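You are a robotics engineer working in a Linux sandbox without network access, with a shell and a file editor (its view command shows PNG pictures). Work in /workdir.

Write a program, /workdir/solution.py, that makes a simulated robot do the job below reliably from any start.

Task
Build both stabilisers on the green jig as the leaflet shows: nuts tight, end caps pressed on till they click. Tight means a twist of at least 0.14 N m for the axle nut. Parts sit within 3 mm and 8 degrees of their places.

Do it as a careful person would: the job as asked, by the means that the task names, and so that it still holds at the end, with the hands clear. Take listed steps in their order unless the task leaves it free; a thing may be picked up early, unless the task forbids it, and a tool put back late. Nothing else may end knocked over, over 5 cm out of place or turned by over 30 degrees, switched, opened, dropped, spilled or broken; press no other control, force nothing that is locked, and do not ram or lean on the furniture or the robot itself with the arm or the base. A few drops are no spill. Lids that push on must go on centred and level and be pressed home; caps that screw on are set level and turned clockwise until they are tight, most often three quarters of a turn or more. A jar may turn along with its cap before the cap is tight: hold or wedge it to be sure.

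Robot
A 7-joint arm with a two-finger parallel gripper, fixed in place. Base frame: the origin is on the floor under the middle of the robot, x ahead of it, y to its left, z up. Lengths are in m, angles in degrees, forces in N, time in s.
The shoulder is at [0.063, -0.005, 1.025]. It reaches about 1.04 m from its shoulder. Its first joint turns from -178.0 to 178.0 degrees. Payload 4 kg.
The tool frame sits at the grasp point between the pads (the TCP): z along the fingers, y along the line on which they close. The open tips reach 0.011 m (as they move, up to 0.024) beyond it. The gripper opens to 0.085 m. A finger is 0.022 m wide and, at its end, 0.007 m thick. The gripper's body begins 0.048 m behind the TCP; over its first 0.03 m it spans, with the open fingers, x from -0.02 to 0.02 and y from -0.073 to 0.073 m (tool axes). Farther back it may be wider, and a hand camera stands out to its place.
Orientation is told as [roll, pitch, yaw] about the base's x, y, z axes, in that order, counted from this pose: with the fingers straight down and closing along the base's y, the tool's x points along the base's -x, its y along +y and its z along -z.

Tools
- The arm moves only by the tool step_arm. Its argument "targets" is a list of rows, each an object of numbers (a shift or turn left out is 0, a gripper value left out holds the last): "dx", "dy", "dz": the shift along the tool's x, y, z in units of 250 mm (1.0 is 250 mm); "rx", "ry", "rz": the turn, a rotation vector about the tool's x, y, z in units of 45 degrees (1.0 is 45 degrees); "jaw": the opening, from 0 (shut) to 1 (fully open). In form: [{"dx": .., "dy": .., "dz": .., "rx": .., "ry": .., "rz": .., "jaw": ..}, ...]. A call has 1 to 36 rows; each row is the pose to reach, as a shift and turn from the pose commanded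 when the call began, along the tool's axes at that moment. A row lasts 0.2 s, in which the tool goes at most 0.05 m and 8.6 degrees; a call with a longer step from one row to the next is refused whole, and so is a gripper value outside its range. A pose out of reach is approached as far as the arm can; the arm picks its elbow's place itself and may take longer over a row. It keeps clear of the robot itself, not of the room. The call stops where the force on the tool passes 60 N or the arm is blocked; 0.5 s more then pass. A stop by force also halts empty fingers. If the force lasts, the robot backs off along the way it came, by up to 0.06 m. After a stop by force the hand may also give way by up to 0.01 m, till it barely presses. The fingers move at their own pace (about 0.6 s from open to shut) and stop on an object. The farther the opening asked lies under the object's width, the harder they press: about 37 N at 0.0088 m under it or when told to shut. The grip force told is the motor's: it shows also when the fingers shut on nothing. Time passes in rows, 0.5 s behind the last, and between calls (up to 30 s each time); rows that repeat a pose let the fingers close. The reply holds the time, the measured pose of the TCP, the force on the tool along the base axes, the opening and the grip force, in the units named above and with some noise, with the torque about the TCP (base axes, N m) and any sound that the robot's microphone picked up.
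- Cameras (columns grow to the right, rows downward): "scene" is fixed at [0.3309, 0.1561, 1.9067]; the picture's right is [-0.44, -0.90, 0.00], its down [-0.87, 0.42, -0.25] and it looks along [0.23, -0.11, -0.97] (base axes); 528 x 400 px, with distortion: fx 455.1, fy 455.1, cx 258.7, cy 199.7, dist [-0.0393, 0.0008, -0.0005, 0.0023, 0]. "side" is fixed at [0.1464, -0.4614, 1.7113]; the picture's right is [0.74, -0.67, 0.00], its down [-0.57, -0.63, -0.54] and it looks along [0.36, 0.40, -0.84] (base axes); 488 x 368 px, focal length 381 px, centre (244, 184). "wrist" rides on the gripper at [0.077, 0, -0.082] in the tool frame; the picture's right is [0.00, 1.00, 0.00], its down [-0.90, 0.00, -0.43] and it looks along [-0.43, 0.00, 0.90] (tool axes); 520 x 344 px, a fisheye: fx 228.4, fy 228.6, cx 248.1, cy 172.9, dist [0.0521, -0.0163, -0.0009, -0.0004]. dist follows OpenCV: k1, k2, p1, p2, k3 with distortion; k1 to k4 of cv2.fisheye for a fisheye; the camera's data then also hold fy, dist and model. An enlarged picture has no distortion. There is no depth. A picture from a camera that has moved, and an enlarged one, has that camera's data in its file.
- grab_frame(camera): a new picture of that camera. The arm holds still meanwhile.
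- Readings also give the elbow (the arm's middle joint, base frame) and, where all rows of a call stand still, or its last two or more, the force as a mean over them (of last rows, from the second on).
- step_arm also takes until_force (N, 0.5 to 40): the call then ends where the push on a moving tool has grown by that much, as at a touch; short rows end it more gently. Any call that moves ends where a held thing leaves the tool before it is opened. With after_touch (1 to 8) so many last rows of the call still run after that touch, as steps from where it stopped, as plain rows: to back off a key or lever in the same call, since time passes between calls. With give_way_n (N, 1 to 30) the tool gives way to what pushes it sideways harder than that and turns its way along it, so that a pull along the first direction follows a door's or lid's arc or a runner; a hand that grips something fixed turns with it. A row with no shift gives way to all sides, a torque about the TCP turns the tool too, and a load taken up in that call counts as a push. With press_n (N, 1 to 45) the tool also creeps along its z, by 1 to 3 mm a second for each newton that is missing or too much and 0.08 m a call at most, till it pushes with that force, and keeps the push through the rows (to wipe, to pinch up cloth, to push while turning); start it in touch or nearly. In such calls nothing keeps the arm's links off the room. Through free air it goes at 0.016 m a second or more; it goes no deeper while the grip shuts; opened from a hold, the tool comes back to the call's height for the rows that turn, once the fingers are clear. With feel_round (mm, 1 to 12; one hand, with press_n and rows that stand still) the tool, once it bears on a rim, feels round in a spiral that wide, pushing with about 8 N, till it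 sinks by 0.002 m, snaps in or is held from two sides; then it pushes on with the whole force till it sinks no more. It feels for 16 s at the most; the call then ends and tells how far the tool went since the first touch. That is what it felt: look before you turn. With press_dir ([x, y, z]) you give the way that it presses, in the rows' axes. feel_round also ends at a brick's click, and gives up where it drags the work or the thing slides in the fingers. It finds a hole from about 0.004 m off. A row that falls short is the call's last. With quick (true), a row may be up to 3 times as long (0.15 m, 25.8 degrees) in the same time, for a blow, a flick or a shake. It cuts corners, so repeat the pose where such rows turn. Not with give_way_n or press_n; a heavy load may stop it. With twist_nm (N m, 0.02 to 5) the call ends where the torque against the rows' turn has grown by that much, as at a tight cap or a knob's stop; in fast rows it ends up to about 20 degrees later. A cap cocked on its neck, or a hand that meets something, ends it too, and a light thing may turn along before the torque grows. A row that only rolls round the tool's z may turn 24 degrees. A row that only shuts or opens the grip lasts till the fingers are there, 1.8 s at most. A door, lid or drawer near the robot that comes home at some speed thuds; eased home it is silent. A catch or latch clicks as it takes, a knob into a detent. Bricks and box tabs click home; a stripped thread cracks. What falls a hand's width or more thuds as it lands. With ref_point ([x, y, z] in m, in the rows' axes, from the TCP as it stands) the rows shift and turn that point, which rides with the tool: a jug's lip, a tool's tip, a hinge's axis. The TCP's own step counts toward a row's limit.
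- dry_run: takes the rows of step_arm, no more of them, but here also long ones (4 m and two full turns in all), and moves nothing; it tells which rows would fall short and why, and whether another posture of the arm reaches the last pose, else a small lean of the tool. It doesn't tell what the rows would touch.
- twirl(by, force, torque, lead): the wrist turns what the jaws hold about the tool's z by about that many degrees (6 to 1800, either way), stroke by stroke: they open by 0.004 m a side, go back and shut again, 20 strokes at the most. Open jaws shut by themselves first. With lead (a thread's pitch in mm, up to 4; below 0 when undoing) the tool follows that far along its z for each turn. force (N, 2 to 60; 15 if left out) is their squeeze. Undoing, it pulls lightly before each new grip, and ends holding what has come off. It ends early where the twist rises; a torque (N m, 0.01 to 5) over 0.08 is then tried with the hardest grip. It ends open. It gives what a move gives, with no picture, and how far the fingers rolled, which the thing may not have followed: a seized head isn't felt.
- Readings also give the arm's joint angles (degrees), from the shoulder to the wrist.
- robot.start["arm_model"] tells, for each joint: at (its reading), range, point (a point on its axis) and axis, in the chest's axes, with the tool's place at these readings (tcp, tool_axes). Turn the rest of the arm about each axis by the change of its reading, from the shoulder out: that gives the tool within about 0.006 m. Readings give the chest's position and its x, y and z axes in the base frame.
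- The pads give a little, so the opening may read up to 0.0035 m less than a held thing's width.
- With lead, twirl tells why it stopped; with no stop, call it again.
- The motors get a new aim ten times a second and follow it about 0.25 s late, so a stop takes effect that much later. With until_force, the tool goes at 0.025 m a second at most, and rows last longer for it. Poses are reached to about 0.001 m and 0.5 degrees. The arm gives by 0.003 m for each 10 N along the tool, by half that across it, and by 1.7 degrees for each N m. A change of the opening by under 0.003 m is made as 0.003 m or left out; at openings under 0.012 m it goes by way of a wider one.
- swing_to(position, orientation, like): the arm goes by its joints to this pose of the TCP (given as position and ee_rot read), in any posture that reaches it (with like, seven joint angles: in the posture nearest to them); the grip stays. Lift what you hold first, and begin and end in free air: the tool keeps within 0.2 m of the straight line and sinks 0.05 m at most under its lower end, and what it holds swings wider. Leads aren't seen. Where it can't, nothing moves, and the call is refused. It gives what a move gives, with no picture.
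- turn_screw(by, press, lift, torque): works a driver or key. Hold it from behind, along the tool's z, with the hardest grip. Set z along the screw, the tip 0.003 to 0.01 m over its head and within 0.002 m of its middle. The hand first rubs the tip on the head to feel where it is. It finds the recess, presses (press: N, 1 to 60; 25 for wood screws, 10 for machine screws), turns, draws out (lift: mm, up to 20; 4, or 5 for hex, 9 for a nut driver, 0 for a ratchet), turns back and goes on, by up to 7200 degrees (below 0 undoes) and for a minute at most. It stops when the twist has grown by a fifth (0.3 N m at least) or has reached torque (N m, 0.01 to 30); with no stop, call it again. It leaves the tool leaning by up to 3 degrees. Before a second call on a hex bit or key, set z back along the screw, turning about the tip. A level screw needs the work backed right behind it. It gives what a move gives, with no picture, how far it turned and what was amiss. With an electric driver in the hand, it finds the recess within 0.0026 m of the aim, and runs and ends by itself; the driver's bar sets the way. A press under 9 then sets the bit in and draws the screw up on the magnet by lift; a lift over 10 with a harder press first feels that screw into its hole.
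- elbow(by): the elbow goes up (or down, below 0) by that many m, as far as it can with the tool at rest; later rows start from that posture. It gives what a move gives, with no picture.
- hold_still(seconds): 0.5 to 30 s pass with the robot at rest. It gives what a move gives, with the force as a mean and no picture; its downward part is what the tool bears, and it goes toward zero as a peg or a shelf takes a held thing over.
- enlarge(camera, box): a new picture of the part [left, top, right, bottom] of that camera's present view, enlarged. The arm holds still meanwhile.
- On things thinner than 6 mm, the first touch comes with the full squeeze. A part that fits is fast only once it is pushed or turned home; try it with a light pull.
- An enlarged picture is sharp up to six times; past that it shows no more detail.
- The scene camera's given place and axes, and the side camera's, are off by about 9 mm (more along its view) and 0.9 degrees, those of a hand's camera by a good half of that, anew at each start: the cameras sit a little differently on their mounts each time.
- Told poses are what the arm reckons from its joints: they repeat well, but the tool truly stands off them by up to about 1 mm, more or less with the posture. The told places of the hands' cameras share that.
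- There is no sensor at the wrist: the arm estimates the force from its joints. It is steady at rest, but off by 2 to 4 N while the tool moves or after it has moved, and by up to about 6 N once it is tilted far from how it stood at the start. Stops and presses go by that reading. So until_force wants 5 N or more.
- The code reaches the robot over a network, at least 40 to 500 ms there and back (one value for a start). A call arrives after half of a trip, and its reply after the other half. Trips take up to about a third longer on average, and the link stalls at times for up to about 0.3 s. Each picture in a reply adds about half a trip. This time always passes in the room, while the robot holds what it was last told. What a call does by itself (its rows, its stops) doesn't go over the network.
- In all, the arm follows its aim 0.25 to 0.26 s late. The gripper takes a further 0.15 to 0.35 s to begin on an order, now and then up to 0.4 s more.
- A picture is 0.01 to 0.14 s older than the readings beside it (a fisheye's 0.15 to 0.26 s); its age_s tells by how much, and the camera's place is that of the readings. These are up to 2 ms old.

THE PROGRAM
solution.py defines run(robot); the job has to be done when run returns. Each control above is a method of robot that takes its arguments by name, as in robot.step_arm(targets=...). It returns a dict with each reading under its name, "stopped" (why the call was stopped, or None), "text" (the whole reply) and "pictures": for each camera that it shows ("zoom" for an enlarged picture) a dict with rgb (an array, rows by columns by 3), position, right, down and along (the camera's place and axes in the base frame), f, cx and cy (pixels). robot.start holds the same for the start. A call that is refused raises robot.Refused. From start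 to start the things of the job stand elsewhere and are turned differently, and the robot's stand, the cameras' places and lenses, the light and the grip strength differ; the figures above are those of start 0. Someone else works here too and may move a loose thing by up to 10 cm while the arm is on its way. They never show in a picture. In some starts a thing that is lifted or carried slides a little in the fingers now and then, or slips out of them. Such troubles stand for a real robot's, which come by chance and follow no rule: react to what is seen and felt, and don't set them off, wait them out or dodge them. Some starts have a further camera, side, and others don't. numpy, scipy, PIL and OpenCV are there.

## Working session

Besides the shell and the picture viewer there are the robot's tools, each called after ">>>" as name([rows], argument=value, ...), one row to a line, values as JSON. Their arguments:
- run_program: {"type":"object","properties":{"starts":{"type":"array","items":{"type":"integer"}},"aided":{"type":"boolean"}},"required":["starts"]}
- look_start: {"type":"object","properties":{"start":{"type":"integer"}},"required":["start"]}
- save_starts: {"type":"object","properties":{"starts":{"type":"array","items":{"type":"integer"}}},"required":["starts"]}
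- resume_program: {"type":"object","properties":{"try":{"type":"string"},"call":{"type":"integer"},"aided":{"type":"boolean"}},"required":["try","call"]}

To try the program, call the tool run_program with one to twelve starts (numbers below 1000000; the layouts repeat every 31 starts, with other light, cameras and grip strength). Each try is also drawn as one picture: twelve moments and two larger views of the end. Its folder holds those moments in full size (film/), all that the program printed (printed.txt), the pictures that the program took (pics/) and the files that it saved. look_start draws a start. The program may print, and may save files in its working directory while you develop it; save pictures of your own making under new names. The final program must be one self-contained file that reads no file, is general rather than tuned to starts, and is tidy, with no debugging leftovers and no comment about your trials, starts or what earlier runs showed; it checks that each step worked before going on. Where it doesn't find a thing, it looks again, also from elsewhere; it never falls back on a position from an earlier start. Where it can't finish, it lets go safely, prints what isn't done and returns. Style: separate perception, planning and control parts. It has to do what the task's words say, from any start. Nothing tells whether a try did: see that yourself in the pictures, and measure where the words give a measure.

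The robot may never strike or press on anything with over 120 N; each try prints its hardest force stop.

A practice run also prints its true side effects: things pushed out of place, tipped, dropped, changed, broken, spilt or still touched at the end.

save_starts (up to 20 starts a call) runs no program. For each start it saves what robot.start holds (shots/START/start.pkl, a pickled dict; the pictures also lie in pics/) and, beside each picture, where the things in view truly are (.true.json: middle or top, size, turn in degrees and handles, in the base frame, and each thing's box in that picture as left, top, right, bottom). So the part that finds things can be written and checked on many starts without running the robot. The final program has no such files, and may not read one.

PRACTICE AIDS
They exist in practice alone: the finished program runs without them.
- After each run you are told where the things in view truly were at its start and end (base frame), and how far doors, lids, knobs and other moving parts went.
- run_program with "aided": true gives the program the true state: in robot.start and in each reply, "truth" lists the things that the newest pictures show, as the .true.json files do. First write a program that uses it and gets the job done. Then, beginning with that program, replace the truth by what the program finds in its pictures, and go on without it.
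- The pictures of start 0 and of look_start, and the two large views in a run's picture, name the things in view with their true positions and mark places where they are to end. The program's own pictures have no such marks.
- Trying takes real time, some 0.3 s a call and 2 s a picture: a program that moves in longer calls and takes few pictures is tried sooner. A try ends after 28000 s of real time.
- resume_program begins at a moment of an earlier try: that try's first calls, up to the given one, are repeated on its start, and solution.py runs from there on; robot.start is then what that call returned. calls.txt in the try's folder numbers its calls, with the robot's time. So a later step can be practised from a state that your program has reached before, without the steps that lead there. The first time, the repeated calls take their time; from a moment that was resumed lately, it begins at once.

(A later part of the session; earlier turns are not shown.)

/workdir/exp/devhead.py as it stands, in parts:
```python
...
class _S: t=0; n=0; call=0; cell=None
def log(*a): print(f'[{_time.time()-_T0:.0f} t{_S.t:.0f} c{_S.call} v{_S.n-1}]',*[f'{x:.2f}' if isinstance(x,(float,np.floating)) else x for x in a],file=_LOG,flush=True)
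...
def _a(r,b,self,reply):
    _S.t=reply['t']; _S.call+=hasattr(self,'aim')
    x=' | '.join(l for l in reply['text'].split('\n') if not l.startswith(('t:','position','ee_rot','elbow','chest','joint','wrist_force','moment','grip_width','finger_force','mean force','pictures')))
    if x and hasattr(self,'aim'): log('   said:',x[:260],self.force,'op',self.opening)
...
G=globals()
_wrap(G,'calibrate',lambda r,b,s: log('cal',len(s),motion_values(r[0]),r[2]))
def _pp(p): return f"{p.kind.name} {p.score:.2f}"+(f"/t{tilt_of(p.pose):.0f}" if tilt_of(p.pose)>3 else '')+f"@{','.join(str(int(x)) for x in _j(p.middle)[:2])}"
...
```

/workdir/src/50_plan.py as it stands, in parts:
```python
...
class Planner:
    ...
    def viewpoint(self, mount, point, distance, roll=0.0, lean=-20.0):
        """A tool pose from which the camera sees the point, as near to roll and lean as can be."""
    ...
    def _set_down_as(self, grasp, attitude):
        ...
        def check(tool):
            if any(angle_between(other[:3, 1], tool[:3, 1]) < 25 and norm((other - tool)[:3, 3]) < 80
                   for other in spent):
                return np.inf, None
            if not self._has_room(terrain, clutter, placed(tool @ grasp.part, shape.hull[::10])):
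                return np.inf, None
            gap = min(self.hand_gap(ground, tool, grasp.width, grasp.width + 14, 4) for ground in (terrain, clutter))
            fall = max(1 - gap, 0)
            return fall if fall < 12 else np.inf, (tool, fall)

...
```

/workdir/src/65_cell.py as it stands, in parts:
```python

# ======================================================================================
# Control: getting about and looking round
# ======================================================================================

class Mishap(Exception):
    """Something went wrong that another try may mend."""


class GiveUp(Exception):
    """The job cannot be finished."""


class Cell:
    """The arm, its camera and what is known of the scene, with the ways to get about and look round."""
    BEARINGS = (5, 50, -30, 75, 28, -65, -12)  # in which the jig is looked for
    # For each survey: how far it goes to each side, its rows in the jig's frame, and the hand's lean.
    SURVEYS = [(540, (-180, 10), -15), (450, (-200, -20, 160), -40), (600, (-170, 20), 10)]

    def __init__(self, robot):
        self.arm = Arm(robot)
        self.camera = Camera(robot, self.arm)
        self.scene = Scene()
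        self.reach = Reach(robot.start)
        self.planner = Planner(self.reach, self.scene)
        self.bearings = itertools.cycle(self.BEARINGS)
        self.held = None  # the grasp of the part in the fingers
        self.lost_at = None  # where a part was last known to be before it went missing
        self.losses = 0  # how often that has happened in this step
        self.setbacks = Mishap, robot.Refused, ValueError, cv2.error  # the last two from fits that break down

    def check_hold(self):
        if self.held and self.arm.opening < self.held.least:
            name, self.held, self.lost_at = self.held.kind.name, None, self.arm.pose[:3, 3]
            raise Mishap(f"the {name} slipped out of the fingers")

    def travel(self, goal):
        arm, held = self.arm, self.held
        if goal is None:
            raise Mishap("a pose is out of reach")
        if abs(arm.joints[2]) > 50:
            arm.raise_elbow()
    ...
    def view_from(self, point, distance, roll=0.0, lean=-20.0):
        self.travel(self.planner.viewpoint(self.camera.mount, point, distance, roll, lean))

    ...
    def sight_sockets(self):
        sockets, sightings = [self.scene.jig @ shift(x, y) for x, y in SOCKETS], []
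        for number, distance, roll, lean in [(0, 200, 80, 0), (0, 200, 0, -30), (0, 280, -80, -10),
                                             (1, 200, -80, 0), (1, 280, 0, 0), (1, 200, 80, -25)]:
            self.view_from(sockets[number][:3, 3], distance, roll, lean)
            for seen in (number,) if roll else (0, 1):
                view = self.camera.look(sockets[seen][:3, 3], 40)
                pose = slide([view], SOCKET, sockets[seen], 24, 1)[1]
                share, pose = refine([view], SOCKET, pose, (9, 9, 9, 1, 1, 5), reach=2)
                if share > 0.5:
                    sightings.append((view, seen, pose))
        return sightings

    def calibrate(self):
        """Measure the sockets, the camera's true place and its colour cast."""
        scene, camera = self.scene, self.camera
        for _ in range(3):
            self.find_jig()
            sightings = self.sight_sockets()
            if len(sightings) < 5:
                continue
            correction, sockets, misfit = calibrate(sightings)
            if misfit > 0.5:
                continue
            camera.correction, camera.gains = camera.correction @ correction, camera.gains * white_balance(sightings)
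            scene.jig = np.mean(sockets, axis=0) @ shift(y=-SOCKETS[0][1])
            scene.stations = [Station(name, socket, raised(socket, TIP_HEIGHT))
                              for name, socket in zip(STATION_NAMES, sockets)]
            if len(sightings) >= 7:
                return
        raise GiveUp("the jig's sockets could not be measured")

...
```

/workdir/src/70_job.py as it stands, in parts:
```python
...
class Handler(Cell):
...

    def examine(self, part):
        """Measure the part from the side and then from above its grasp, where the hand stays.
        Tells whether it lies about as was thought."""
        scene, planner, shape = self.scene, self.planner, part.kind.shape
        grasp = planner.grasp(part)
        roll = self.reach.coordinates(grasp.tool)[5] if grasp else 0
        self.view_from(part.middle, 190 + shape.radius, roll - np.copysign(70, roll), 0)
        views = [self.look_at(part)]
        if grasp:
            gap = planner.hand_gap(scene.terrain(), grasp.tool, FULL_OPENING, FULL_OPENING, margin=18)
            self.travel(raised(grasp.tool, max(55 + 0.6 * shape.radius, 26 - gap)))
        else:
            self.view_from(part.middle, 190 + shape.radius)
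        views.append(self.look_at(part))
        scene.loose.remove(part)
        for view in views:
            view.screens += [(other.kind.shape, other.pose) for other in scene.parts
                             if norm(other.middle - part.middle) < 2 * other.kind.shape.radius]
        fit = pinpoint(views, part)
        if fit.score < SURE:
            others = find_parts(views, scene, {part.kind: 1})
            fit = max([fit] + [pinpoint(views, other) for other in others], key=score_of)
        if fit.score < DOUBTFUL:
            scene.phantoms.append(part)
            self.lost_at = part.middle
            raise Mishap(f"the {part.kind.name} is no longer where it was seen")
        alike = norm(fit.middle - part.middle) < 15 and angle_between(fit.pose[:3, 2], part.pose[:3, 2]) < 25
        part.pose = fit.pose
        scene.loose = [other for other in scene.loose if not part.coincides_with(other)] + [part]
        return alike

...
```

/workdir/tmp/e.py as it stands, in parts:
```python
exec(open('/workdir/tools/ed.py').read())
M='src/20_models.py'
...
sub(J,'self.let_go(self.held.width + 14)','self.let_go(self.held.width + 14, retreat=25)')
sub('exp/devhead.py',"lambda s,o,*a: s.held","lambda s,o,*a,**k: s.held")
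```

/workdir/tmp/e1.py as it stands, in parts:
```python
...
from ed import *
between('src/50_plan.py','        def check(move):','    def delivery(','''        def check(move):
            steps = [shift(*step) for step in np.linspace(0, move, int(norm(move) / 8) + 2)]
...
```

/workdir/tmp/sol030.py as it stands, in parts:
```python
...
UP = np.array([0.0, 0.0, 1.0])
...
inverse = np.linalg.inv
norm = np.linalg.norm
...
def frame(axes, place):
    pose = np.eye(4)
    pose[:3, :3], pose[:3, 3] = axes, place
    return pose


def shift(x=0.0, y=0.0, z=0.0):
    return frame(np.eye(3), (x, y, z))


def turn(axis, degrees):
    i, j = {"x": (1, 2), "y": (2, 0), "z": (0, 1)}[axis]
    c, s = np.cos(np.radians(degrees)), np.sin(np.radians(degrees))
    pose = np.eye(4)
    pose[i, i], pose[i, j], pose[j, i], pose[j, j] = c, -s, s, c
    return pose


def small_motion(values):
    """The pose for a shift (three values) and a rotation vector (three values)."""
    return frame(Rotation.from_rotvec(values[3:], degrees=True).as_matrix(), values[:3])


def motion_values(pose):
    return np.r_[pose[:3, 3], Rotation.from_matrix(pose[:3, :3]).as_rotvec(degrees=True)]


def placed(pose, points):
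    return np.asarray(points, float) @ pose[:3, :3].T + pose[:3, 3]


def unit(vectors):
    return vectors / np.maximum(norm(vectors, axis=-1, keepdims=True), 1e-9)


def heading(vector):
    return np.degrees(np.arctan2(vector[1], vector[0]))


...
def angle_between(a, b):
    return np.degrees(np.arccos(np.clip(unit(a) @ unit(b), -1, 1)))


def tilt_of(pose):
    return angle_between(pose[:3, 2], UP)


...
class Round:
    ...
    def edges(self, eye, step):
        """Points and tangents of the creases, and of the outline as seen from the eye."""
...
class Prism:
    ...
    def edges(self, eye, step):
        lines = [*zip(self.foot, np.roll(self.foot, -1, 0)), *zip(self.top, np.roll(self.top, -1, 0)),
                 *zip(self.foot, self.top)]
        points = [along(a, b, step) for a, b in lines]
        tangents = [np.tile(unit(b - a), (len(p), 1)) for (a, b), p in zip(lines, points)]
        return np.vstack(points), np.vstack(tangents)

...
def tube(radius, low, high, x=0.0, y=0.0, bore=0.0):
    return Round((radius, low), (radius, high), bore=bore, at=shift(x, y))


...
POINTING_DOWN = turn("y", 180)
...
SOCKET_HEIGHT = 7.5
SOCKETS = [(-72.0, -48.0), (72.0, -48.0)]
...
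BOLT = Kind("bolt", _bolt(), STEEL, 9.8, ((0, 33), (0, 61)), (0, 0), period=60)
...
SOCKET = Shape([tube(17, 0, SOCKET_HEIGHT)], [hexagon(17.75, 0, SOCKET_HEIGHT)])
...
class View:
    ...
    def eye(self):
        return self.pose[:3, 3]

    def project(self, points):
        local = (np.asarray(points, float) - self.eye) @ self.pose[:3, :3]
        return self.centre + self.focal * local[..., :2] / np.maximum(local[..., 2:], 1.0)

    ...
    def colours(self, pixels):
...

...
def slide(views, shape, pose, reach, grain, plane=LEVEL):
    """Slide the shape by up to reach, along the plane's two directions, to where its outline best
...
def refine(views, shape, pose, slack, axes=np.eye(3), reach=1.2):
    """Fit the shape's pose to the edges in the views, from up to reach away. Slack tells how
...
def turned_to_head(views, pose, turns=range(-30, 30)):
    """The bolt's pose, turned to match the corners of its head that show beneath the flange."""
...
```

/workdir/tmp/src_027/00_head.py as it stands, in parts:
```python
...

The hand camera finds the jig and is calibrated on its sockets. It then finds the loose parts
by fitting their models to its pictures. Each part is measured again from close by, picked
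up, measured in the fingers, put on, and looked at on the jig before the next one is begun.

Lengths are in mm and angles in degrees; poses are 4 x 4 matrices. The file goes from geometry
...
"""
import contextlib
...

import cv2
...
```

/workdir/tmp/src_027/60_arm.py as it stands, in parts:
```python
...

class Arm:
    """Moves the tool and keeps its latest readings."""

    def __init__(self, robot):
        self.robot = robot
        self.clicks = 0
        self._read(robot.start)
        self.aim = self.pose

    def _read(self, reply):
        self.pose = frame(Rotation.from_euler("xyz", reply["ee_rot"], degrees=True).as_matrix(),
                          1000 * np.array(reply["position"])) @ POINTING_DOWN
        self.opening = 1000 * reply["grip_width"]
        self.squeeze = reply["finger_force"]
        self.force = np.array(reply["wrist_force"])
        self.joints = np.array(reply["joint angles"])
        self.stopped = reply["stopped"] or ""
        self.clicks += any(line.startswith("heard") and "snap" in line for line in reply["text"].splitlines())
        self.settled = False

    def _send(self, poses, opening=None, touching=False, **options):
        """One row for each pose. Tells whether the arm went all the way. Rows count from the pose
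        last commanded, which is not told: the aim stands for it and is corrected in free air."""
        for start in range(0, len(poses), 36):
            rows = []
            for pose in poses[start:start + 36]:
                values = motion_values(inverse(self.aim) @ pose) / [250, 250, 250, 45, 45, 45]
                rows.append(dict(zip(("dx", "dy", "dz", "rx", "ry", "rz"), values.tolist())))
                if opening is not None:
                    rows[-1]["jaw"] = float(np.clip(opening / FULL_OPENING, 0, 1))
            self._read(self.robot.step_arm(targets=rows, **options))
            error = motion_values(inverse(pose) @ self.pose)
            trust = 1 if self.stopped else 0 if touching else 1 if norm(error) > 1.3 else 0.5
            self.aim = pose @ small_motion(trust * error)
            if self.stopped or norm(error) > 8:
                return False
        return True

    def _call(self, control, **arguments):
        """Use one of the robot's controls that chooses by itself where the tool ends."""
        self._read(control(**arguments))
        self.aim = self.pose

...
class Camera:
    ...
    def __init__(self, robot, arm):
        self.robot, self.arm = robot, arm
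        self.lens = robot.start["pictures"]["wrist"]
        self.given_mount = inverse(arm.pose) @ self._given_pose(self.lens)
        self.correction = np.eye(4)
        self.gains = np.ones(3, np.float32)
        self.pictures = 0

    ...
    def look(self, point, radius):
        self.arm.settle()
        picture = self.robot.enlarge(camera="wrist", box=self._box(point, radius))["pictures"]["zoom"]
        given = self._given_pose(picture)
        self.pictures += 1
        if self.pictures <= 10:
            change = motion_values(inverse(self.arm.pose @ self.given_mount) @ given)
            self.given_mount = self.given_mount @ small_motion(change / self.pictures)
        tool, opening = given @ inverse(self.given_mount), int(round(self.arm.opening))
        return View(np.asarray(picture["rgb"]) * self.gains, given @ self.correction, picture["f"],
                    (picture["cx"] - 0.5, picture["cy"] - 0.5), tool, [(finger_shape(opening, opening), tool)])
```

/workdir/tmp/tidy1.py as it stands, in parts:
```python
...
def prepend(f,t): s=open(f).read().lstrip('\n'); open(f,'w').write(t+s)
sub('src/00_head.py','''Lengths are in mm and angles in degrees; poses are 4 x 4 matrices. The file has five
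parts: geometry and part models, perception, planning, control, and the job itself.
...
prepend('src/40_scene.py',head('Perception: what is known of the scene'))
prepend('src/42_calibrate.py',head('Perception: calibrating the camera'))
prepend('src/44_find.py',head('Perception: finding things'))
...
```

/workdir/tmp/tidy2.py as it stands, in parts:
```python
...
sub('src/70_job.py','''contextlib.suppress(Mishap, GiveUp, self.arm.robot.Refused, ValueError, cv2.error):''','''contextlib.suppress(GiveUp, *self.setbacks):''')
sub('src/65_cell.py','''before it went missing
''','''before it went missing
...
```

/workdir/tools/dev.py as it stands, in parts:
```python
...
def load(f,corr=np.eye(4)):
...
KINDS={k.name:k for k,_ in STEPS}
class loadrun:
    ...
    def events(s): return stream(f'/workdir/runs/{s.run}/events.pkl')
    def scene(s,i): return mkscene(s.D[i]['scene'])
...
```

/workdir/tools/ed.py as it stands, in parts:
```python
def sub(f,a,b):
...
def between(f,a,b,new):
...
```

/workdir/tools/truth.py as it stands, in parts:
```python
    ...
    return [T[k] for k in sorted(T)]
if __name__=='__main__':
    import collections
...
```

```bash
cd /workdir; cat > tmp/cc3.py <<'E'
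exec(open('/workdir/tools/dev.py').read())
for r,pairs in [('030_start31013',[(24,25),(28,29),(75,76)]),('029_start199',[(24,25)]),('028_start168',[(25,26)])]:
    V=loadrun(r); E=[e for e in V.events() if e['what']=='pinpoint']
    for pr in pairs:
        e=[e for e in E if tuple(e['views'])==pr][-1]; L=[]
        for i in pr:
            v=V[i]; p=slide([v],BOLT.shape,e['guess'],8,.7)[1]
            for _ in range(2):
                q,p=refine([v],BOLT.shape,p,(3,3,3,4,4,4),reach=2); p=turned_to_head([v],p)
            m=placed(p,(0,0,8)); L.append((m,unit(m-v.eye))); print(r,i,round(q,2),m,round(tilt_of(p),1),round(heading(p[:3,2]),1),v.d['joints'].round())
        n=unit(np.cross(L[0][1],L[1][1])); print('   gap',(L[0][0]-L[1][0])@n,'angle',angle_between(L[0][1],L[1][1]))
E
python tmp/cc3.py; python - <<'E'
import pickle
d=pickle.load(open('/workdir/shots/13/start.pkl','rb')) if __import__('os').path.exists('/workdir/shots/13/start.pkl') else pickle.load(open('/workdir/shots/0/start.pkl','rb'))
print(d['arm_model'], d['chest position'])
E
ls shots
```

```text
030_start31013 24 0.53 [ 55.26 573.03 746.6 ] 97.9 -138.8 [ 77.  43. -28.  76.  20.  66.  26.]
030_start31013 25 0.61 [ 57.24 572.93 748.14] 97.3 -139.0 [ 96.  47. -27.  90.  62.  66.  70.]
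   gap -2.102270227728657 angle 43.3701296689033
030_start31013 28 0.56 [ 55.79 572.93 745.02] 98.3 -138.7 [ 78.  43. -28.  76.  21.  66.  25.]
030_start31013 29 0.61 [ 57.33 573.42 748.22] 97.4 -138.9 [ 96.  42. -25. 101.  69.  53.  56.]
   gap -2.037340433790545 angle 47.29560882971501
030_start31013 75 0.73 [416.85 337.37 747.28] 0.6 -154.4 [ 79.  39.  60.  90. -35.  71. -39.]
030_start31013 76 0.72 [415.75 336.87 746.72] 0.5 -127.0 [50. 34. 11. 92. -8. 54.  8.]
   gap -0.9152157943577707 angle 21.909260373869376
029_start199 24 0.54 [ 56.72 572.57 749.53] 99.0 -138.6 [ 84.  42. -16.  78.  12.  62.  32.]
029_start199 25 0.66 [ 55.53 572.97 751.  ] 98.2 -139.1 [103.  40. -13. 102.  61.  46.  62.]
   gap 0.6570624965511423 angle 45.6235662378277
028_start168 25 0.6 [ 54.52 573.22 751.21] 97.9 -138.9 [ 80.  43. -22.  77.  17.  63.  28.]
028_start168 26 0.66 [ 54.65 572.91 751.09] 98.1 -139.0 [ 99.  41. -19. 102.  65.  49.  59.]
   gap -0.21299149170703316 angle 45.07811981642045
{'at': [45.81, 12.72, -6.03, 84.09, 1.34, 83.27, 128.14], 'range': [[-175.0, 175.0], [-126.0, 126.0], [-175.0, 175.0], [2.0, 145.0], [-175.0, 175.0], [-117.0, 117.0], [-175.0, 175.0]], 'point': [[0.06, 0.0, -0.1284], [0.0639, -0.0037, 0.0], [0.1007, 0.025, 0.2052], [0.128, 0.0622, 0.4106], [0.2509, 0.2289, 0.3862], [0.3157, 0.3118, 0.3738], [0.3156, 0.3118, 0.2064]], 'axis': [[0.0, 0.0, 1.0], [-0.717, 0.697, 0.0], [-0.1535, -0.1579, -0.9754], [-0.7845, 0.6197, 0.0231], [-0.6135, -0.7809, 0.1174], [-0.7864, 0.6178, 0.0], [0.0002, 0.0003, 1.0]], 'slides': [False, False, False, False, False, False, False], 'tcp': [0.3155, 0.3118, 0.0643], 'tool_axes': [[-1.0, 0.0002, 0.0002], [0.0002, 1.0, -0.0003], [-0.0002, -0.0003, -1.0]]} [0.0001, 0.0001, 1.0249]
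0
1
10
11
12
13
14
15
16
17
18
19
2
3
4
5
6
7
8
9
```

>>> save_starts(starts=[31013])

```text
shots/31013: start.pkl, pics/000_scene.true.json, pics/000_wrist.true.json, pics/000_side.true.json
```

```bash
cd /workdir; cat > tmp/cc4.py <<'E'
exec(open('/workdir/tools/dev.py').read())
out={}
for d in sorted(sum((glob.glob(f'/workdir/runs/{n}_*') for n in ('018','023','025','027','028','029','030')),[])):
    r=os.path.basename(d); V=loadrun(r); idx=[i for i,x in enumerate(V.D[:12]) if x['tag']=='sight_sockets']; S=[]
    if not len(V): continue
    for i in idx:
        v=V[i]; J=V.D[i]['scene']['jig']; socks=[J@shift(x,y) for x,y in SOCKETS]; n=int(np.argmin([norm(s[:3,3]-V.D[i]['args'][0]) for s in socks]))
        p=slide([v],SOCKET,socks[n],24,1)[1]; q,p=refine([v],SOCKET,p,(9,9,9,1,1,5),reach=2)
        if q>.5: S.append((v.pose,v.d['joints'],n,p,v.tool))
    if len(S)==8: out[r]=S
pickle.dump(out,open('/workdir/tmp/sight.pkl','wb')); print(len(out))
E
time python tmp/cc4.py
cat > tmp/cc5.py <<'E'
exec(open('/workdir/tools/dev.py').read())
st=pickle.load(open('/workdir/shots/31013/start.pkl','rb')); M=st['arm_model']; P=1000*(np.array(M['point'])+st['chest position']); A=np.array(M['axis'])
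def fk(q):
    T=np.eye(4)
    for p,a,x in zip(P,A,q-np.array(M['at'])): T=T@shift(*p)@small_motion(np.r_[0,0,0,unit(a)*x])@shift(*-p)
    return T
marks=tube(17,0,SOCKET_HEIGHT).edges(1e4*UP,15)[0]
def cal(S,sig):
    def socks(x):
        pl=x[6:12].reshape(2,3); return [shift(*p)@turn('z',heading(pl[1]-pl[0])) for p in pl]
    def res(x):
        c,ps=small_motion(x[:6]),socks(x); E=[]
        for cam,q,n,p,_ in S:
            pts=placed(inverse(cam)@p,marks); e=placed(inverse(fk(q+np.r_[0,x[12:],0])@inverse(fk(q))@cam@c)@ps[n],marks)-pts
            E.append(e-.9*(e*unit(pts)).sum(1,keepdims=True)*unit(pts))
        return np.r_[np.ravel(E),x[12:]/sig*.3]
    g=[np.mean([s[3][:3,3] for s in S if s[2]==n],0) for n in (0,1)]
    o=least_squares(res,np.r_[np.zeros(6),np.ravel(g),np.zeros(5)]); return o.x,np.sqrt(np.mean(o.fun[:-5]**2))
if __name__=='__main__':
    D=pickle.load(open('/workdir/tmp/sight.pkl','rb')); R={r:cal(S,1e-4) for r,S in D.items()}
    rs=sorted(R,key=lambda r:-R[r][1])
    for r in rs[:7]+rs[30:33]:
        for x,m in (R[r],cal(D[r],.15),cal(D[r],2)): print(r,round(m,3),x[:6],'z',x[[8,11]],'d %.2f'%norm(x[6:9]-x[9:12]),x[12:])
E
time python tmp/cc5.py
```

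```text
78
030_start31013 0.285 [-6.35 -3.26  5.86  0.3   0.46 -0.51] z [759.24 760.09] d 143.55 [ 0. -0.  0.  0.  0.]
030_start31013 0.055 [-5.37 -4.95  1.43 -0.46  0.09 -0.18] z [762.23 762.08] d 143.99 [ 0.07 -0.19  0.01  0.32  0.17]
030_start31013 0.052 [-5.29 -4.57  0.54 -0.44  0.07 -0.14] z [761.12 761.09] d 143.98 [ 0.36 -0.14 -0.18  0.34  0.29]
025_start96 0.165 [-1.39 -1.04  1.76  0.31  0.27  0.06] z [761.28 761.57] d 143.66 [-0.  0. -0. -0. -0.]
025_start96 0.036 [-0.47 -1.65  1.96  0.27  0.03  0.22] z [762.38 762.43] d 144.09 [-0.11  0.08 -0.15  0.02  0.05]
025_start96 0.036 [-0.39 -1.64  1.84  0.26  0.01  0.24] z [762.29 762.35] d 144.10 [-0.08  0.1  -0.17  0.03  0.07]
018_start77 0.145 [-0.93  4.74 10.02  0.48  0.32  0.13] z [761.28 761.57] d 143.75 [ 0. -0.  0.  0.  0.]
018_start77 0.04 [-0.12  4.04  8.74  0.16  0.07  0.34] z [760.7  760.84] d 143.97 [ 0.13 -0.02 -0.    0.14 -0.03]
018_start77 0.037 [-0.03  4.24  8.38  0.18  0.04  0.37] z [759.87 760.07] d 143.99 [ 0.29 -0.01 -0.1   0.13  0.01]
025_start107 0.127 [ 5.14 -7.56 -5.5   0.12 -0.71  0.33] z [761.89 761.62] d 144.51 [-0.  0. -0. -0.  0.]
025_start107 0.039 [ 3.91 -6.5  -5.03  0.43 -0.39  0.14] z [762.15 762.02] d 144.15 [ 0.03 -0.04 -0.07 -0.13  0.1 ]
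025_start107 0.036 [ 3.84 -6.16 -5.8   0.44 -0.37  0.14] z [760.6  760.65] d 144.11 [ 0.3  -0.01 -0.21 -0.11  0.18]
029_start166 0.114 [-3.08 -0.32 -5.34 -0.04 -0.06  0.31] z [761.07 760.68] d 143.48 [-0.  0. -0. -0. -0.]
029_start166 0.049 [-2.79 -0.69 -4.43 -0.05 -0.13  0.35] z [759.44 759.18] d 144.08 [ 0.04 -0.01 -0.07 -0.01 -0.18]
029_start166 0.048 [-2.8  -0.68 -4.36 -0.04 -0.13  0.35] z [759.27 759.04] d 144.11 [ 0.05 -0.01 -0.08 -0.01 -0.19]
028_start142 0.11 [-2.32  3.59 -4.23 -0.14 -0.47  0.04] z [762.65 761.78] d 144.23 [ 0. -0.  0. -0. -0.]
028_start142 0.042 [-3.63  3.93 -3.3  -0.03 -0.13 -0.06] z [760.85 760.8 ] d 144.10 [ 0.15 -0.14 -0.07 -0.06 -0.1 ]
028_start142 0.041 [-3.77  4.16 -3.52  0.   -0.08 -0.08] z [760.7  760.75] d 144.12 [ 0.22 -0.13 -0.13 -0.07 -0.07]
018_start42 0.104 [ 1.13  3.72  3.17 -0.18  0.59 -0.4 ] z [761.9  761.47] d 143.88 [-0.  0. -0. -0. -0.]
018_start42 0.04 [ 1.67  3.68  4.07 -0.09  0.48 -0.34] z [761.   760.74] d 144.05 [-0.    0.15 -0.06 -0.02 -0.04]
018_start42 0.039 [ 1.74  3.8   3.86 -0.08  0.46 -0.33] z [760.71 760.51] d 144.05 [ 0.08  0.18 -0.12 -0.02 -0.  ]
023_start99 0.071 [-4.74 -2.76 -7.67  0.12  0.45 -0.16] z [762.41 762.39] d 144.28 [ 0. -0.  0.  0.  0.]
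023_start99 0.041 [-4.75 -2.71 -7.34  0.12  0.46 -0.16] z [761.07 761.21] d 144.22 [ 0.08 -0.01  0.03  0.01 -0.07]
023_start99 0.04 [-4.74 -2.52 -7.68  0.13  0.46 -0.16] z [760.07 760.33] d 144.22 [ 0.24  0.01 -0.05  0.01 -0.04]
023_start94 0.069 [ 5.71 -1.56  6.69 -0.65 -0.31 -0.28] z [761.32 761.53] d 144.05 [ 0. -0. -0.  0. -0.]
023_start94 0.049 [ 5.27 -1.31  6.77 -0.6  -0.2  -0.35] z [760.53 760.85] d 144.14 [ 0.1  -0.11 -0.06 -0.03 -0.03]
023_start94 0.048 [ 5.18 -1.14  6.56 -0.57 -0.17 -0.37] z [760.39 760.76] d 144.15 [ 0.17 -0.11 -0.11 -0.04  0.01]
023_start112 0.068 [ 0.51  1.13  0.34 -0.18 -0.14  0.08] z [761.92 762.05] d 143.91 [ 0. -0.  0.  0. -0.]
023_start112 0.047 [ 0.45  1.02  0.06 -0.23 -0.12  0.07] z [761.34 761.46] d 144.09 [ 0.09 -0.05 -0.04  0.02 -0.04]
023_start112 0.044 [ 0.42  1.36 -0.55 -0.21 -0.11  0.08] z [760.14 760.43] d 144.09 [ 0.33 -0.02 -0.19  0.03  0.03]
real	0m33.530s
user	1m1.883s
sys	0m1.973s

real	0m34.979s
user	0m34.726s
sys	0m0.082s
```

```bash
cd /workdir; cat > tmp/cc6.py <<'E'
exec(open('/workdir/tools/dev.py').read())
D=pickle.load(open('/workdir/tmp/sight.pkl','rb')); out={}
for r in list(D)[int(sys.argv[1])::2]:
    V=loadrun(r); out[r]=[]; seen=set()
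    for e in V.events():
        bad=r.endswith('31013') and e['what']=='pinpoint' and e['views'][0] in (24,28,75)
        if e['what']=='pinpoint' and (bad or e['score']>.55 and e['kind'] not in('bolt','bracket','wheel')) and tuple(e['views']) not in seen:
            seen.add(tuple(e['views'])); sh=KINDS[e['kind']].shape; L=[]
            for i in e['views']:
                v=V[i]
                if bad:
                    p=slide([v],sh,e['guess'],8,.7)[1]
                    for _ in range(2): q,p=refine([v],sh,p,(3,3,3,4,4,4),reach=2); p=turned_to_head([v],p)
                else: q,p=refine([v],sh,e['pose'],(1,1,1,0,0,0))
                L.append((v.pose@inverse(v.d['corr']),v.d['joints'],placed(inverse(v.pose)@p,sh.middle),v.tool))
            out[r].append((e['kind'],tilt_of(e['pose']),L)); V.C.clear()
pickle.dump(out,open(f'/workdir/tmp/pairs{sys.argv[1]}.pkl','wb'))
E
export OMP_NUM_THREADS=1 OPENBLAS_NUM_THREADS=1; time (python tmp/cc6.py 0 & python tmp/cc6.py 1; wait)
cat > tmp/cc7.py <<'E'
exec(open('/workdir/tools/dev.py').read())
D=pickle.load(open('/workdir/tmp/sight.pkl','rb')); Q={**pickle.load(open('/workdir/tmp/pairs0.pkl','rb')),**pickle.load(open('/workdir/tmp/pairs1.pkl','rb'))}
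st=pickle.load(open('/workdir/shots/31013/start.pkl','rb')); M=st['arm_model']; P=1000*np.array(M['point']); A=unit(np.array(M['axis'])); T0=frame(np.array(M['tool_axes']).T,1000*np.array(M['tcp']))
def jac(q):
    T=np.eye(4); L=[]
    for p,a,x in zip(P,A,q-np.array(M['at'])):
        L.append((placed(T,p),T[:3,:3]@a)); T=T@shift(*p)@small_motion(np.r_[0,0,0,a*x])@shift(*-p)
    B=inverse(T@T0)
    return np.array([np.r_[np.radians(np.cross(placed(B,p),B[:3,:3]@a)),B[:3,:3]@a] for p,a in L]).T
JH=jac(np.array([30,14,0,94,0,72,135.]))
marks=tube(17,0,SOCKET_HEIGHT).edges(1e4*UP,15)[0]
def cal(S,sig,tcp=1e3,known=0,dw=.9):
    JS=[jac(s[1])[:,1:6] for s in S]
    def socks(x):
        pl=x[6:12].reshape(2,3); return [shift(*p)@turn('z',heading(pl[1]-pl[0])) for p in pl]
    def res(x):
        c,ps=small_motion(x[:6]),socks(x); E=[]
        for (cam,q,n,p,tool),J in zip(S,JS):
            pts=placed(inverse(cam)@p,marks); e=placed(inverse(tool@small_motion(J@x[12:])@inverse(tool)@cam@c)@ps[n],marks)-pts
            E.append(e-dw*(e*unit(pts)).sum(1,keepdims=True)*unit(pts))
        return np.r_[np.ravel(E),x[12:]/sig*.3,(JH[:3,1:6]@x[12:])/tcp*.3,known*(norm(x[6:9]-x[9:12])-144),known*(x[8]-x[11])]
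    g=[np.mean([s[3][:3,3] for s in S if s[2]==n],0) for n in (0,1)]
    o=least_squares(res,np.r_[np.zeros(6),np.ravel(g),np.zeros(5)],method='lm',xtol=1e-5,ftol=1e-4); return o.x,np.sqrt(np.mean(o.fun[:-10]**2))
QJ={r:[[jac(l[1])[:,1:6] for l in L] for _,_,L in Q[r]] for r in Q}
def ev(r,x):
    G=[];Z=[]
    for (k,t,L),JJ in zip(Q[r],QJ[r]):
        R=[]
        for (cam,q,pt,tool),J in zip(L,JJ):
            C=tool@small_motion(J@x[12:])@inverse(tool)@cam@small_motion(x[:6]); R.append((C[:3,3],unit(C[:3,:3]@pt)))
        n=unit(np.cross(R[0][1],R[1][1])); s=np.linalg.solve(np.c_[R[0][1],-R[1][1],n],R[1][0]-R[0][0]); G.append(s[2])
        if k in('washer','spacer','nut','bush') and t<3:
            z=(R[1][0]+s[1]*R[1][1])[2]-x[[8,11]].mean()-KINDS[k].height/2; z=min((z+22,z+10,z+1),key=abs)
            if abs(z)<4: Z.append(z)
    return np.sqrt(np.mean(np.square(G))) if G else np.nan,np.sqrt(np.mean(np.square(Z))) if Z else np.nan,np.mean(Z) if Z else np.nan
rs=list(D); m0=np.array([cal(D[r],1e-4)[1] for r in rs]); o=np.argsort(-m0)
for v in eval(sys.argv[1]):
    X=[cal(D[r],*v) for r in rs]; E=np.array([ev(r,x) for r,(x,m) in zip(rs,X)])[o]; z=np.array([x[[8,11]].mean() for x,m in X])
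    print(v,'gap',E[:6,0],'rest %.3f max %.2f'%(np.nanmean(E[6:,0]),np.nanmax(E[6:,0])),'| z',E[1:6,1],'rest %.2f max %.2f bias %.2f'%(np.nanmean(E[6:,1]),np.nanmax(E[6:,1]),np.nanmean(E[:,2])),'| jig z %.2f+-%.2f'%(z.mean(),z.std()),flush=True)
E
time (python tmp/cc7.py "[(1e-4,),(.03,),(.08,),(.15,)]" & python tmp/cc7.py "[(.08,.3),(.15,.3),(.15,.3,3),(.15,.3,3,.97)]"; wait)
```

```text
(0.08, 0.3) gap [0.24 0.25 0.22 0.11 0.21 0.15] rest 0.192 max 0.28 | z [0.5  0.57 0.03 0.65 0.38] rest 0.50 max 0.92 bias 0.02 | jig z 761.55+-0.55
(0.0001,) gap [1.75 0.3  0.33 0.14 0.24 0.26] rest 0.198 max 0.32 | z [0.42 0.65 0.94 0.32 0.49] rest 0.48 max 0.87 bias 0.01 | jig z 761.60+-0.51
(0.15, 0.3) gap [0.33 0.25 0.22 0.09 0.21 0.15] rest 0.192 max 0.27 | z [0.57 0.63 0.17 0.75 0.38] rest 0.52 max 1.03 bias 0.02 | jig z 761.54+-0.59
(0.03,) gap [0.46 0.23 0.23 0.12 0.2  0.16] rest 0.193 max 0.29 | z [0.41 0.5  0.39 0.54 0.37] rest 0.49 max 0.80 bias 0.02 | jig z 761.57+-0.50
(0.15, 0.3, 3) gap [0.24 0.24 0.21 0.08 0.21 0.14] rest 0.191 max 0.27 | z [0.63 0.62 0.25 0.76 0.36] rest 0.51 max 1.05 bias 0.04 | jig z 761.50+-0.58
(0.08,) gap [0.21 0.19 0.21 0.09 0.19 0.12] rest 0.191 max 0.30 | z [0.5  0.54 0.04 0.78 0.34] rest 0.51 max 0.98 bias 0.04 | jig z 761.42+-0.70
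(0.15, 0.3, 3, 0.97) gap [0.21 0.25 0.22 0.08 0.21 0.14] rest 0.192 max 0.27 | z [0.64 0.62 0.26 0.78 0.37] rest 0.52 max 1.04 bias 0.04 | jig z 761.50+-0.59
(0.15,) gap [0.33 0.18 0.21 0.07 0.2  0.12] rest 0.193 max 0.32 | z [0.54 0.56 0.13 0.85 0.35] rest 0.53 max 1.06 bias 0.04 | jig z 761.26+-0.82
real	0m39.066s
user	0m58.934s
sys	0m1.998s

real	0m19.589s
user	0m37.371s
sys	0m0.149s
```

```bash
cd /workdir; rm -rf tmp/src030; cp -r src tmp/src030; python - <<'E'
exec(open('tools/ed.py').read())
open('src/42_calibrate.py','w').write('''# ======================================================================================
# Perception: calibrating the camera and the arm
# ======================================================================================

@dataclass
class Sighting:
    """A socket as one view shows it."""
    view: View
    number: int
    pose: np.ndarray
    sensitivity: np.ndarray  # of the arm, in the posture of that view


def joint_sensitivity(model, joints):
    """The motion of the tool, in its own frame, for one degree of each joint (a column each)."""
    chain, hinges = np.eye(4), []
    for point, axis, angle in zip(1000 * np.array(model["point"]), np.array(model["axis"]), joints - model["at"]):
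        hinges.append(placed(chain, [point, point + axis]))
        chain = chain @ small_motion(np.r_[point, angle * axis]) @ shift(*-point)
    tool = chain @ frame(np.transpose(model["tool_axes"]), 1000 * np.array(model["tcp"]))
    return np.transpose([np.r_[np.radians(np.cross(a, b)), b - a] for a, b in placed(inverse(tool), hinges)])


def calibrate(sightings):
    """From sightings taken from several sides, find how the camera is off its given place and how
    the joints are off their readings. Gives those corrections, both sockets and the misfit."""
    marks = tube(17, 0, SOCKET_HEIGHT).edges(1e4 * UP, 15)[0]
    noise, likely_offset = 0.3, 0.05

    def sockets(values):
        places = values[6:12].reshape(2, 3)
        return [shift(*place) @ turn("z", heading(places[1] - places[0])) for place in places]

    def misfit(values):
        correction, poses, offsets = small_motion(values[:6]), sockets(values), values[12:]
        errors = []
        for sighting in sightings:
            view, bias = sighting.view, small_motion(sighting.sensitivity @ offsets)
            camera = view.tool @ bias @ inverse(view.tool) @ view.pose @ correction
            points = placed(inverse(view.pose) @ sighting.pose, marks)
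            error = placed(inverse(camera) @ poses[sighting.number], marks) - points
            depth = (error * unit(points)).sum(1, keepdims=True) * unit(points)
            errors.append(error - 0.9 * depth)
        return np.r_[np.ravel(errors), noise * offsets / likely_offset]

    guesses = [np.mean([sighting.pose[:3, 3] for sighting in sightings if sighting.number == number], axis=0)
               for number in (0, 1)]
    result = least_squares(misfit, np.r_[np.zeros(6), np.ravel(guesses), np.zeros(7)], loss="soft_l1", f_scale=noise)
    return small_motion(result.x[:6]), result.x[12:], sockets(result.x), np.sqrt(np.mean(result.fun ** 2))


def white_balance(sightings):
    """Gains for the three channels that turn the sockets' tops a middle grey."""
    marks = tube(13.5, SOCKET_HEIGHT - 0.1, SOCKET_HEIGHT).edges(1e4 * UP, 3)[0]
    greys = [seen.view.colours(seen.view.project(placed(seen.pose, marks))[None])[0] for seen in sightings]
    return 115 / np.median(np.vstack(greys), axis=0)
''')
f='src/60_arm.py'
between(f,'class Arm:','        self.opening = 1000','''class Arm:
    """Moves the tool and keeps its latest readings."""

    def __init__(self, robot):
        self.robot = robot
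        self.clicks = 0
        self.offsets = np.zeros(7)  # of the joints from their readings
        self._read(robot.start)
        self._commanded = self.told

    @property
    def bias(self):
        """How the tool truly stands off its told pose in the present posture."""
        return small_motion(self.sensitivity @ self.offsets)

    @property
    def pose(self):
        return self.told @ self.bias

    @property
    def aim(self):
        return self._commanded @ self.bias

    def _read(self, reply):
        self.told = frame(Rotation.from_euler("xyz", reply["ee_rot"], degrees=True).as_matrix(),
                          1000 * np.array(reply["position"])) @ POINTING_DOWN
''')
sub(f,'''        self.joints = np.array(reply["joint angles"])
''','''        self.joints = np.array(reply["joint angles"])
        self.sensitivity = joint_sensitivity(self.robot.start["arm_model"], self.joints)
''')
sub(f,'''        last commanded, which is not told: the aim stands for it and is corrected in free air."""
''','''        last commanded, which is not told: it is kept track of, and corrected in free air."""
        poses = np.array(poses) @ inverse(self.bias)
''')
sub(f,'motion_values(inverse(self.aim) @ pose) / [250','motion_values(inverse(self._commanded) @ pose) / [250')
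sub(f,'inverse(pose) @ self.pose)','inverse(pose) @ self.told)')
sub(f,'self.aim = pose @ small_motion','self._commanded = pose @ small_motion')
sub(f,'''        self._read(control(**arguments))
        self.aim = self.pose''','''        self._read(control(**arguments))
        self._commanded = self.told''')
sub(f,'inverse(arm.pose) @ self._given_pose','inverse(arm.told) @ self._given_pose')
sub(f,'inverse(self.arm.pose @ self.given_mount) @ given','inverse(self.arm.told @ self.given_mount) @ given')
sub(f,'tool, opening = given @ inverse(self.given_mount), int','tool, opening = given @ inverse(self.given_mount) @ self.arm.bias, int')
sub(f,'given @ self.correction, picture["f"]','tool @ self.mount, picture["f"]')
f='src/65_cell.py'
sub(f,'sightings.append((view, seen, pose))','sightings.append(Sighting(view, seen, pose, self.arm.sensitivity))')
sub(f,'''Measure the sockets, the camera's true place and its colour cast.''','''Measure the sockets, the joints' offsets, the camera's true place and its colour cast.''')
sub(f,'correction, sockets, misfit = calibrate','correction, offsets, sockets, misfit = calibrate')
sub(f,'''            camera.correction, camera.gains =''','''            self.arm.offsets += offsets
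            camera.correction, camera.gains =''')
sub('exp/devhead.py',"log('cal',len(s),motion_values(r[0]),r[2])","log('cal',len(s),motion_values(r[0]),10*r[1],r[3])")
s=open('exp/devhead.py').read().replace("hasattr(self,'aim')","hasattr(self,'_commanded')"); open('exp/devhead.py','w').write(s)
E
grep -n "\.aim =\|\.pose =\|squeeze" src/6*.py src/7*.py | cut -c1-140; awk 'length>120' src/*.py
python - <<'E'
s=open('/workdir/tmp/cc7.py').read(); s=s[:s.index('for v in eval')]
s+='''
print(np.abs(joint_sensitivity(M,np.array([50,40,-20,80,20,60,70.]))-jac(np.array([50,40,-20,80,20,60,70.]))).max(), np.array(M['tool_axes']))
class W: pass
def real(S):
    L=[]
    for cam,q,n,p,tool in S:
        w=W(); w.pose,w.tool=cam,tool; L.append(Sighting(w,n,p,joint_sensitivity(M,q)))
    c,off,so,m=calibrate(L); assert abs(off[[0,6]]).max()<.02,off
    return np.r_[motion_values(c),so[0][:3,3],so[1][:3,3],off[1:6]],m
t=time.time(); X=[real(D[r]) for r in rs]; print((time.time()-t)/len(rs),'s each',max(m for x,m in X)); E=np.array([ev(r,x) for r,(x,m) in zip(rs,X)])[o]; z=np.array([x[[8,11]].mean() for x,m in X])
print('gap',E[:6,0],'rest %.3f max %.2f'%(np.nanmean(E[6:,0]),np.nanmax(E[6:,0])),'| z',E[1:6,1],'rest %.2f max %.2f bias %.2f'%(np.nanmean(E[6:,1]),np.nanmax(E[6:,1]),np.nanmean(E[:,2])),'| jig z %.2f+-%.2f'%(z.mean(),z.std()),X[o[0]])
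'''
open('/workdir/tmp/cc8.py','w').write(s)
E
python tmp/cc8.py; python - <<'E'
import pickle,glob,numpy as np
print(max(np.abs(np.array(pickle.load(open(f,'rb'))['arm_model']['tool_axes'])-np.diag([-1,1,-1])).max() for f in glob.glob('/workdir/shots/*/start.pkl')))
E
```

```text
src/60_arm.py:33:        self.squeeze = reply["finger_force"]
src/70_job.py:40:        part.pose = fit.pose
src/70_job.py:101:            fit.pose = turned_to_head(views[1:], fit.pose)
0.00020978446814279295 [[-1.    0.   -0.  ]
 [ 0.    1.    0.01]
 [ 0.    0.01 -1.  ]]
0.22385047949277437 s each 0.13162486136281473
gap [0.34 0.19 0.21 0.09 0.2  0.11] rest 0.190 max 0.28 | z [0.48 0.52 0.11 0.82 0.34] rest 0.50 max 0.94 bias 0.04 | jig z 761.48+-0.65 (array([ -5.27,  -5.07,   1.72,  -0.46,   0.07,  -0.17, 371.94, 502.56, 762.23, 473.88, 400.81, 762.09,   0.02,  -0.18,   0.04,   0.32,   0.13]), np.float64(0.13162486136281473))
0.0077
```

```bash
cd /workdir; cat > tmp/st.py <<'E'
import glob,re
for f in sorted(glob.glob('/workdir/runs/0[123]*_*/log.txt')):
    r=f.split('/')[-2]
    if r[:3] not in ('018','023','025','027','028','029','030'): continue
    L=[l.split('] ',1)[1].strip() for l in open(f) if '] ' in l]; out=[]; last=None
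    for i,l in enumerate(L):
        if l.startswith('pinpoint'): last=l
        if l.startswith('picked') and re.match(r'pinpoint (cap|nut|spacer|bush)',last):
            lean=float(l.split()[2])
            if -36<lean<11: continue
            end=next(x for x in L[i+1:]+['MISHAP end'] if x.startswith(('let go','MISHAP')))
            j=L.index(end,i) if end in L else i; nxt=next((x for x in L[j:] if x.startswith('pinpoint') and float(re.search(r' (\d\.\d\d)',x)[1])>.4),'')
            g=re.search(r'\[(.*?)\] op (\S+) (\S+)',l); e=re.search(r'\[(.*?)\] tilt (\S+)',end)
            print(r[:3],r[9:],last.split()[1],f'lean {lean:.0f} z {g[1].split()[2]} F {g[3][:-1]}','->',(' '.join(str(round(float(x))) for x in e[1].split())+f' t{float(e[2]):.0f}') if e else 'SLIP' if 'slip' in end else end,'=>',re.sub(r'pinpoint \w+ ....| \[.*','',nxt))
E
python tmp/st.py; for f in runs/0{18,23,25,27,28,29,30}_*/log.txt; do grep -c slipped $f; done | sort | uniq -c
```

```text
018 35 nut lean -65 z 23.7 F 21.3 -> -380 -80 0 t2 => @-379,-80 z -9.76
018 47 cap lean 140 z 13. F 9.6 -> -32 -159 -10 t108 => /t91@-36,-160 z -14.03
018 47 cap lean -70 z 24. F 9.3 -> -441 -121 -6 t7 => @-439,-121 z -10.53
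018 77 spacer lean -60 z 23.8 F 22.2 -> -399 -100 -8 t0 => @-400,-100 z -9.91
018 77 nut lean -70 z 23.8 F 22.6 -> 181 80 -20 t6 => @179,79 z -21.40
018 77 cap lean -145 z 13.2 F 8.4 -> 288 54 -2 t89 => /t105@281,64 z -10.02
018 77 cap lean -80 z 22.4 F 8.8 -> 182 59 -14 t17 => @179,56 z -21.87
023 100 nut lean -75 z 25.1 F 23.9 -> SLIP => @156,98 z -21.82
023 103 spacer lean -65 z 23.5 F 30.0 -> 220 100 -12 t2 => /t90@231,88 z -12.30
023 103 spacer lean -60 z 24.9 F 30.3 -> -262 100 -14 t1 => @-261,99 z -21.27
023 103 cap lean -155 z 12.6 F 18.0 -> 405 -147 2 t93 => /t91@401,-141 z -1.32
023 103 cap lean -60 z 23.4 F 17.5 -> 220 100 -10 t0 => @212,99 z -22.09
023 108 spacer lean -65 z 22.7 F 33.5 -> 179 99 -13 t4 => @184,95 z -21.79
023 108 nut lean -75 z 22.9 F 32.7 -> -241 99 -17 t13 => @-240,99 z -21.52
025 131 nut lean -75 z 22.1 F 28.9 -> 401 -141 3 t12 => @400,-141 z -9.15
025 138 spacer lean -180 z 30.4 F 32.8 -> -146 -162 -12 t95 => /t91@-140,-160 z -13.56
025 138 spacer lean -75 z 22.2 F 32.9 -> 261 79 -11 t13 => @262,72 z -22.24
025 138 cap lean -60 z 23.9 F 16.0 -> 260 -100 -2 t0 => @260,-101 z -10.67
025 139 spacer lean -60 z 24.8 F 38.3 -> 281 80 -7 t1 => @282,79 z -21.45
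025 139 nut lean -70 z 23.8 F 38.9 -> 221 80 -9 t8 => @222,78 z -22.20
027 134 spacer lean -65 z 23.9 F 23.4 -> 380 -141 -5 t3 => @379,-140 z -10.11
027 134 cap lean -160 z 12.3 F 8.4 -> 405 -147 3 t97 => /t104@398,-139 z 0.25
027 134 cap lean -65 z 24.7 F 9.3 -> 381 -80 0 t4 => @379,-79 z -10.75
027 169 spacer lean 180 z 31.4 F 32.6 -> -126 -141 -12 t96 => /t89@-120,-139 z -13.33
027 169 spacer lean -70 z 22.4 F 32.1 -> SLIP => @380,-230 z -21.98
027 169 cap lean -60 z 23.5 F 16.3 -> 259 -120 -4 t0 => @259,-120 z -11.33
027 170 spacer lean -60 z 22.7 F 21.6 -> 419 -220 -15 t0 => @419,-221 z -21.48
027 170 nut lean -70 z 23.3 F 21.2 -> 282 80 -6 t8 => @285,78 z -21.97
028 162 nut lean -80 z 24.3 F 23.7 -> 381 -121 2 t17 => @382,-121 z -8.83
028 165 spacer lean -60 z 25.5 F 27.0 -> 380 -140 -6 t1 => @381,-141 z -10.31
028 165 cap lean -155 z 12.4 F 10.2 -> -472 -137 6 t94 => /t103@-480,-139 z 0.24
028 165 cap lean -80 z 22.9 F 13.0 -> 381 -143 -1 t18 => @382,-143 z -10.30
030 193 nut lean -75 z 25.6 F 40.0 -> 381 -161 3 t14 => @381,-161 z -10.37
030 196 spacer lean -65 z 23.8 F 21.0 -> 380 -160 -7 t3 => @380,-161 z -9.78
030 196 cap lean -155 z 12.4 F 10.2 -> -472 -176 7 t93 => /t104@-480,-181 z 0.23
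030 196 cap lean -80 z 22.8 F 8.3 -> SLIP => /t104@-496,-132 z 1.06
030 196 cap lean -70 z 23.8 F 10.4 -> -181 79 -10 t8 => /t78@-229,45 z -13.16
030 196 cap lean 95 z 19.2 F 8.0 -> -177 8 -14 t91 => /t103@-180,1 z -11.83
030 196 cap lean 100 z 18.1 F 8.1 -> -148 -139 -13 t92 => /t89@-141,-140 z -13.68
030 196 cap lean -65 z 25.4 F 10.2 -> SLIP => @111,-231 z -22.00
030 200 spacer lean 180 z 29.9 F 31.2 -> -165 -144 -12 t95 => /t90@-161,-139 z -13.16
030 200 spacer lean -80 z 23.5 F 31.0 -> -42 -161 -14 t18 => @-44,-161 z -22.24
030 200 cap lean -60 z 23.7 F 14.7 -> 260 -140 -3 t0 => @261,-140 z -10.76
030 201 spacer lean -60 z 24.1 F 23.4 -> 320 -160 -2 t0 => @320,-160 z -9.46
030 201 nut lean -70 z 24. F 23.5 -> 260 -140 -7 t8 => @261,-140 z -9.93
     58 0
     20 1
      6 2
```

```bash
cd /workdir; python - <<'E'
exec(open('tools/ed.py').read())
sub('src/42_calibrate.py','''    return small_motion(result.x[:6]), result.x[12:], sockets(result.x), np.sqrt(np.mean(result.fun ** 2))''','''    return small_motion(result.x[:6]), result.x[12:], sockets(result.x), np.sqrt(np.mean(result.fun[:-7] ** 2))''')
sub('src/65_cell.py','if misfit > 0.5:','if misfit > 0.3:')
sub('src/60_arm.py','''        self.squeeze = reply["finger_force"]
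''','')
sub('exp/devhead.py',"    _S.t=reply['t'];","    self.squeeze=reply['finger_force']; _S.t=reply['t'];")
sub('src/50_plan.py','return fall if fall < 12 else np.inf','return 3 * fall if fall < 12 else np.inf')
f='src/70_job.py'
sub(f,'''    def examine(self, part):
''','''    def dismiss(self, part):
        """Forget a part that is not to be had, so that its kind is searched for anew."""
        self.scene.loose = [other for other in self.scene.loose if other is not part]
        self.scene.phantoms.append(part)
        self.lost_at = part.middle

    def examine(self, part):
''')
sub(f,'''        self.view_from(part.middle, 190 + shape.radius, roll - np.copysign(70, roll), 0)
''','''        side = planner.viewpoint(self.camera.mount, part.middle, 190 + shape.radius, roll - np.copysign(70, roll), 0)
        if side is None:
            self.dismiss(part)
            raise Mishap(f"what looks like a {part.kind.name} is out of reach")
        self.travel(side)
''')
sub(f,'''            scene.phantoms.append(part)
            self.lost_at = part.middle
            raise Mishap(f"the {part.kind.name} is no longer''','''            self.dismiss(part)
            raise Mishap(f"the {part.kind.name} is no longer''')
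sub('src/00_head.py','''The hand camera finds the jig and is calibrated on its sockets. It then finds the loose parts
by fitting their models to its pictures. Each part is measured again from close by, picked
up, measured in the fingers, put on, and looked at on the jig before the next one is begun.
''','''The hand camera finds the jig, on whose sockets it and the arm are calibrated. The loose parts
are found by fitting their models to its pictures. Each part is measured again from close by,
picked up, measured in the fingers, put on, and looked at on the jig before the next is begun.
''')
E
awk 'length>120' src/*.py; cat tmp/sd.py; grep found runs/030_start196/log.txt | tail -2 | cut -c1-150; cat exp/short.py
```

```text
exec(open('/workdir/tools/dev.py').read())
runs=sorted(glob.glob('/workdir/runs/027_*'))[int(sys.argv[1])::2]
for d in runs:
    r=os.path.basename(d); V=loadrun(r); n=[i for i,x in enumerate(V.D) if x['tag']=='examine'][0]; sc=V.scene(n); R=reach_of(int(r.split('start')[1])%31); P=Planner(R,sc); J=inverse(sc.jig); out=[]
    for K,lean in [(BOLT,-100),(WHEEL,0),(BRACKET,-15)]:
        part=[p for p in sc.loose if p.kind is K][0]; sc.loose.remove(part)
        tool=shift(0,*np.mean(K.grip,axis=0))@leaning(90,lean)@shift(0,0,4-tip_reach(K.width))
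        g=Grasp(K,shift(*part.middle),inverse(tool),K.width,K.width+16,K.width-3)
        t=time.time(); res=P.set_down(g); sc.loose.append(part)
        out.append(f"{K.name[:3]}{lean}:"+('NONE' if res is None else ','.join(str(int(x)) for x in placed(J,res[1].middle)[:2]))+f'/{time.time()-t:.0f}s')
    print(r[-3:],len(sc.spots),*out,flush=True)
[4354 t1835 c911 v243] found 14 views 0 
[4386 t1864 c915 v245] found 2 views 1 cap 0.60/t26@-853,56
def _skip(self,nut,station,seat): pass
Builder.tighten=_skip
_fit=Builder.fit
def _fit2(self,kind,height,station):
    if kind is not CAP: return _fit(self,kind,height,station)
    log('FIT cap (fetch only)'); self.fetch(kind,station); self.set_down(); self.scene.fitted.append(self.scene.loose.pop())
Builder.fit=_fit2
```

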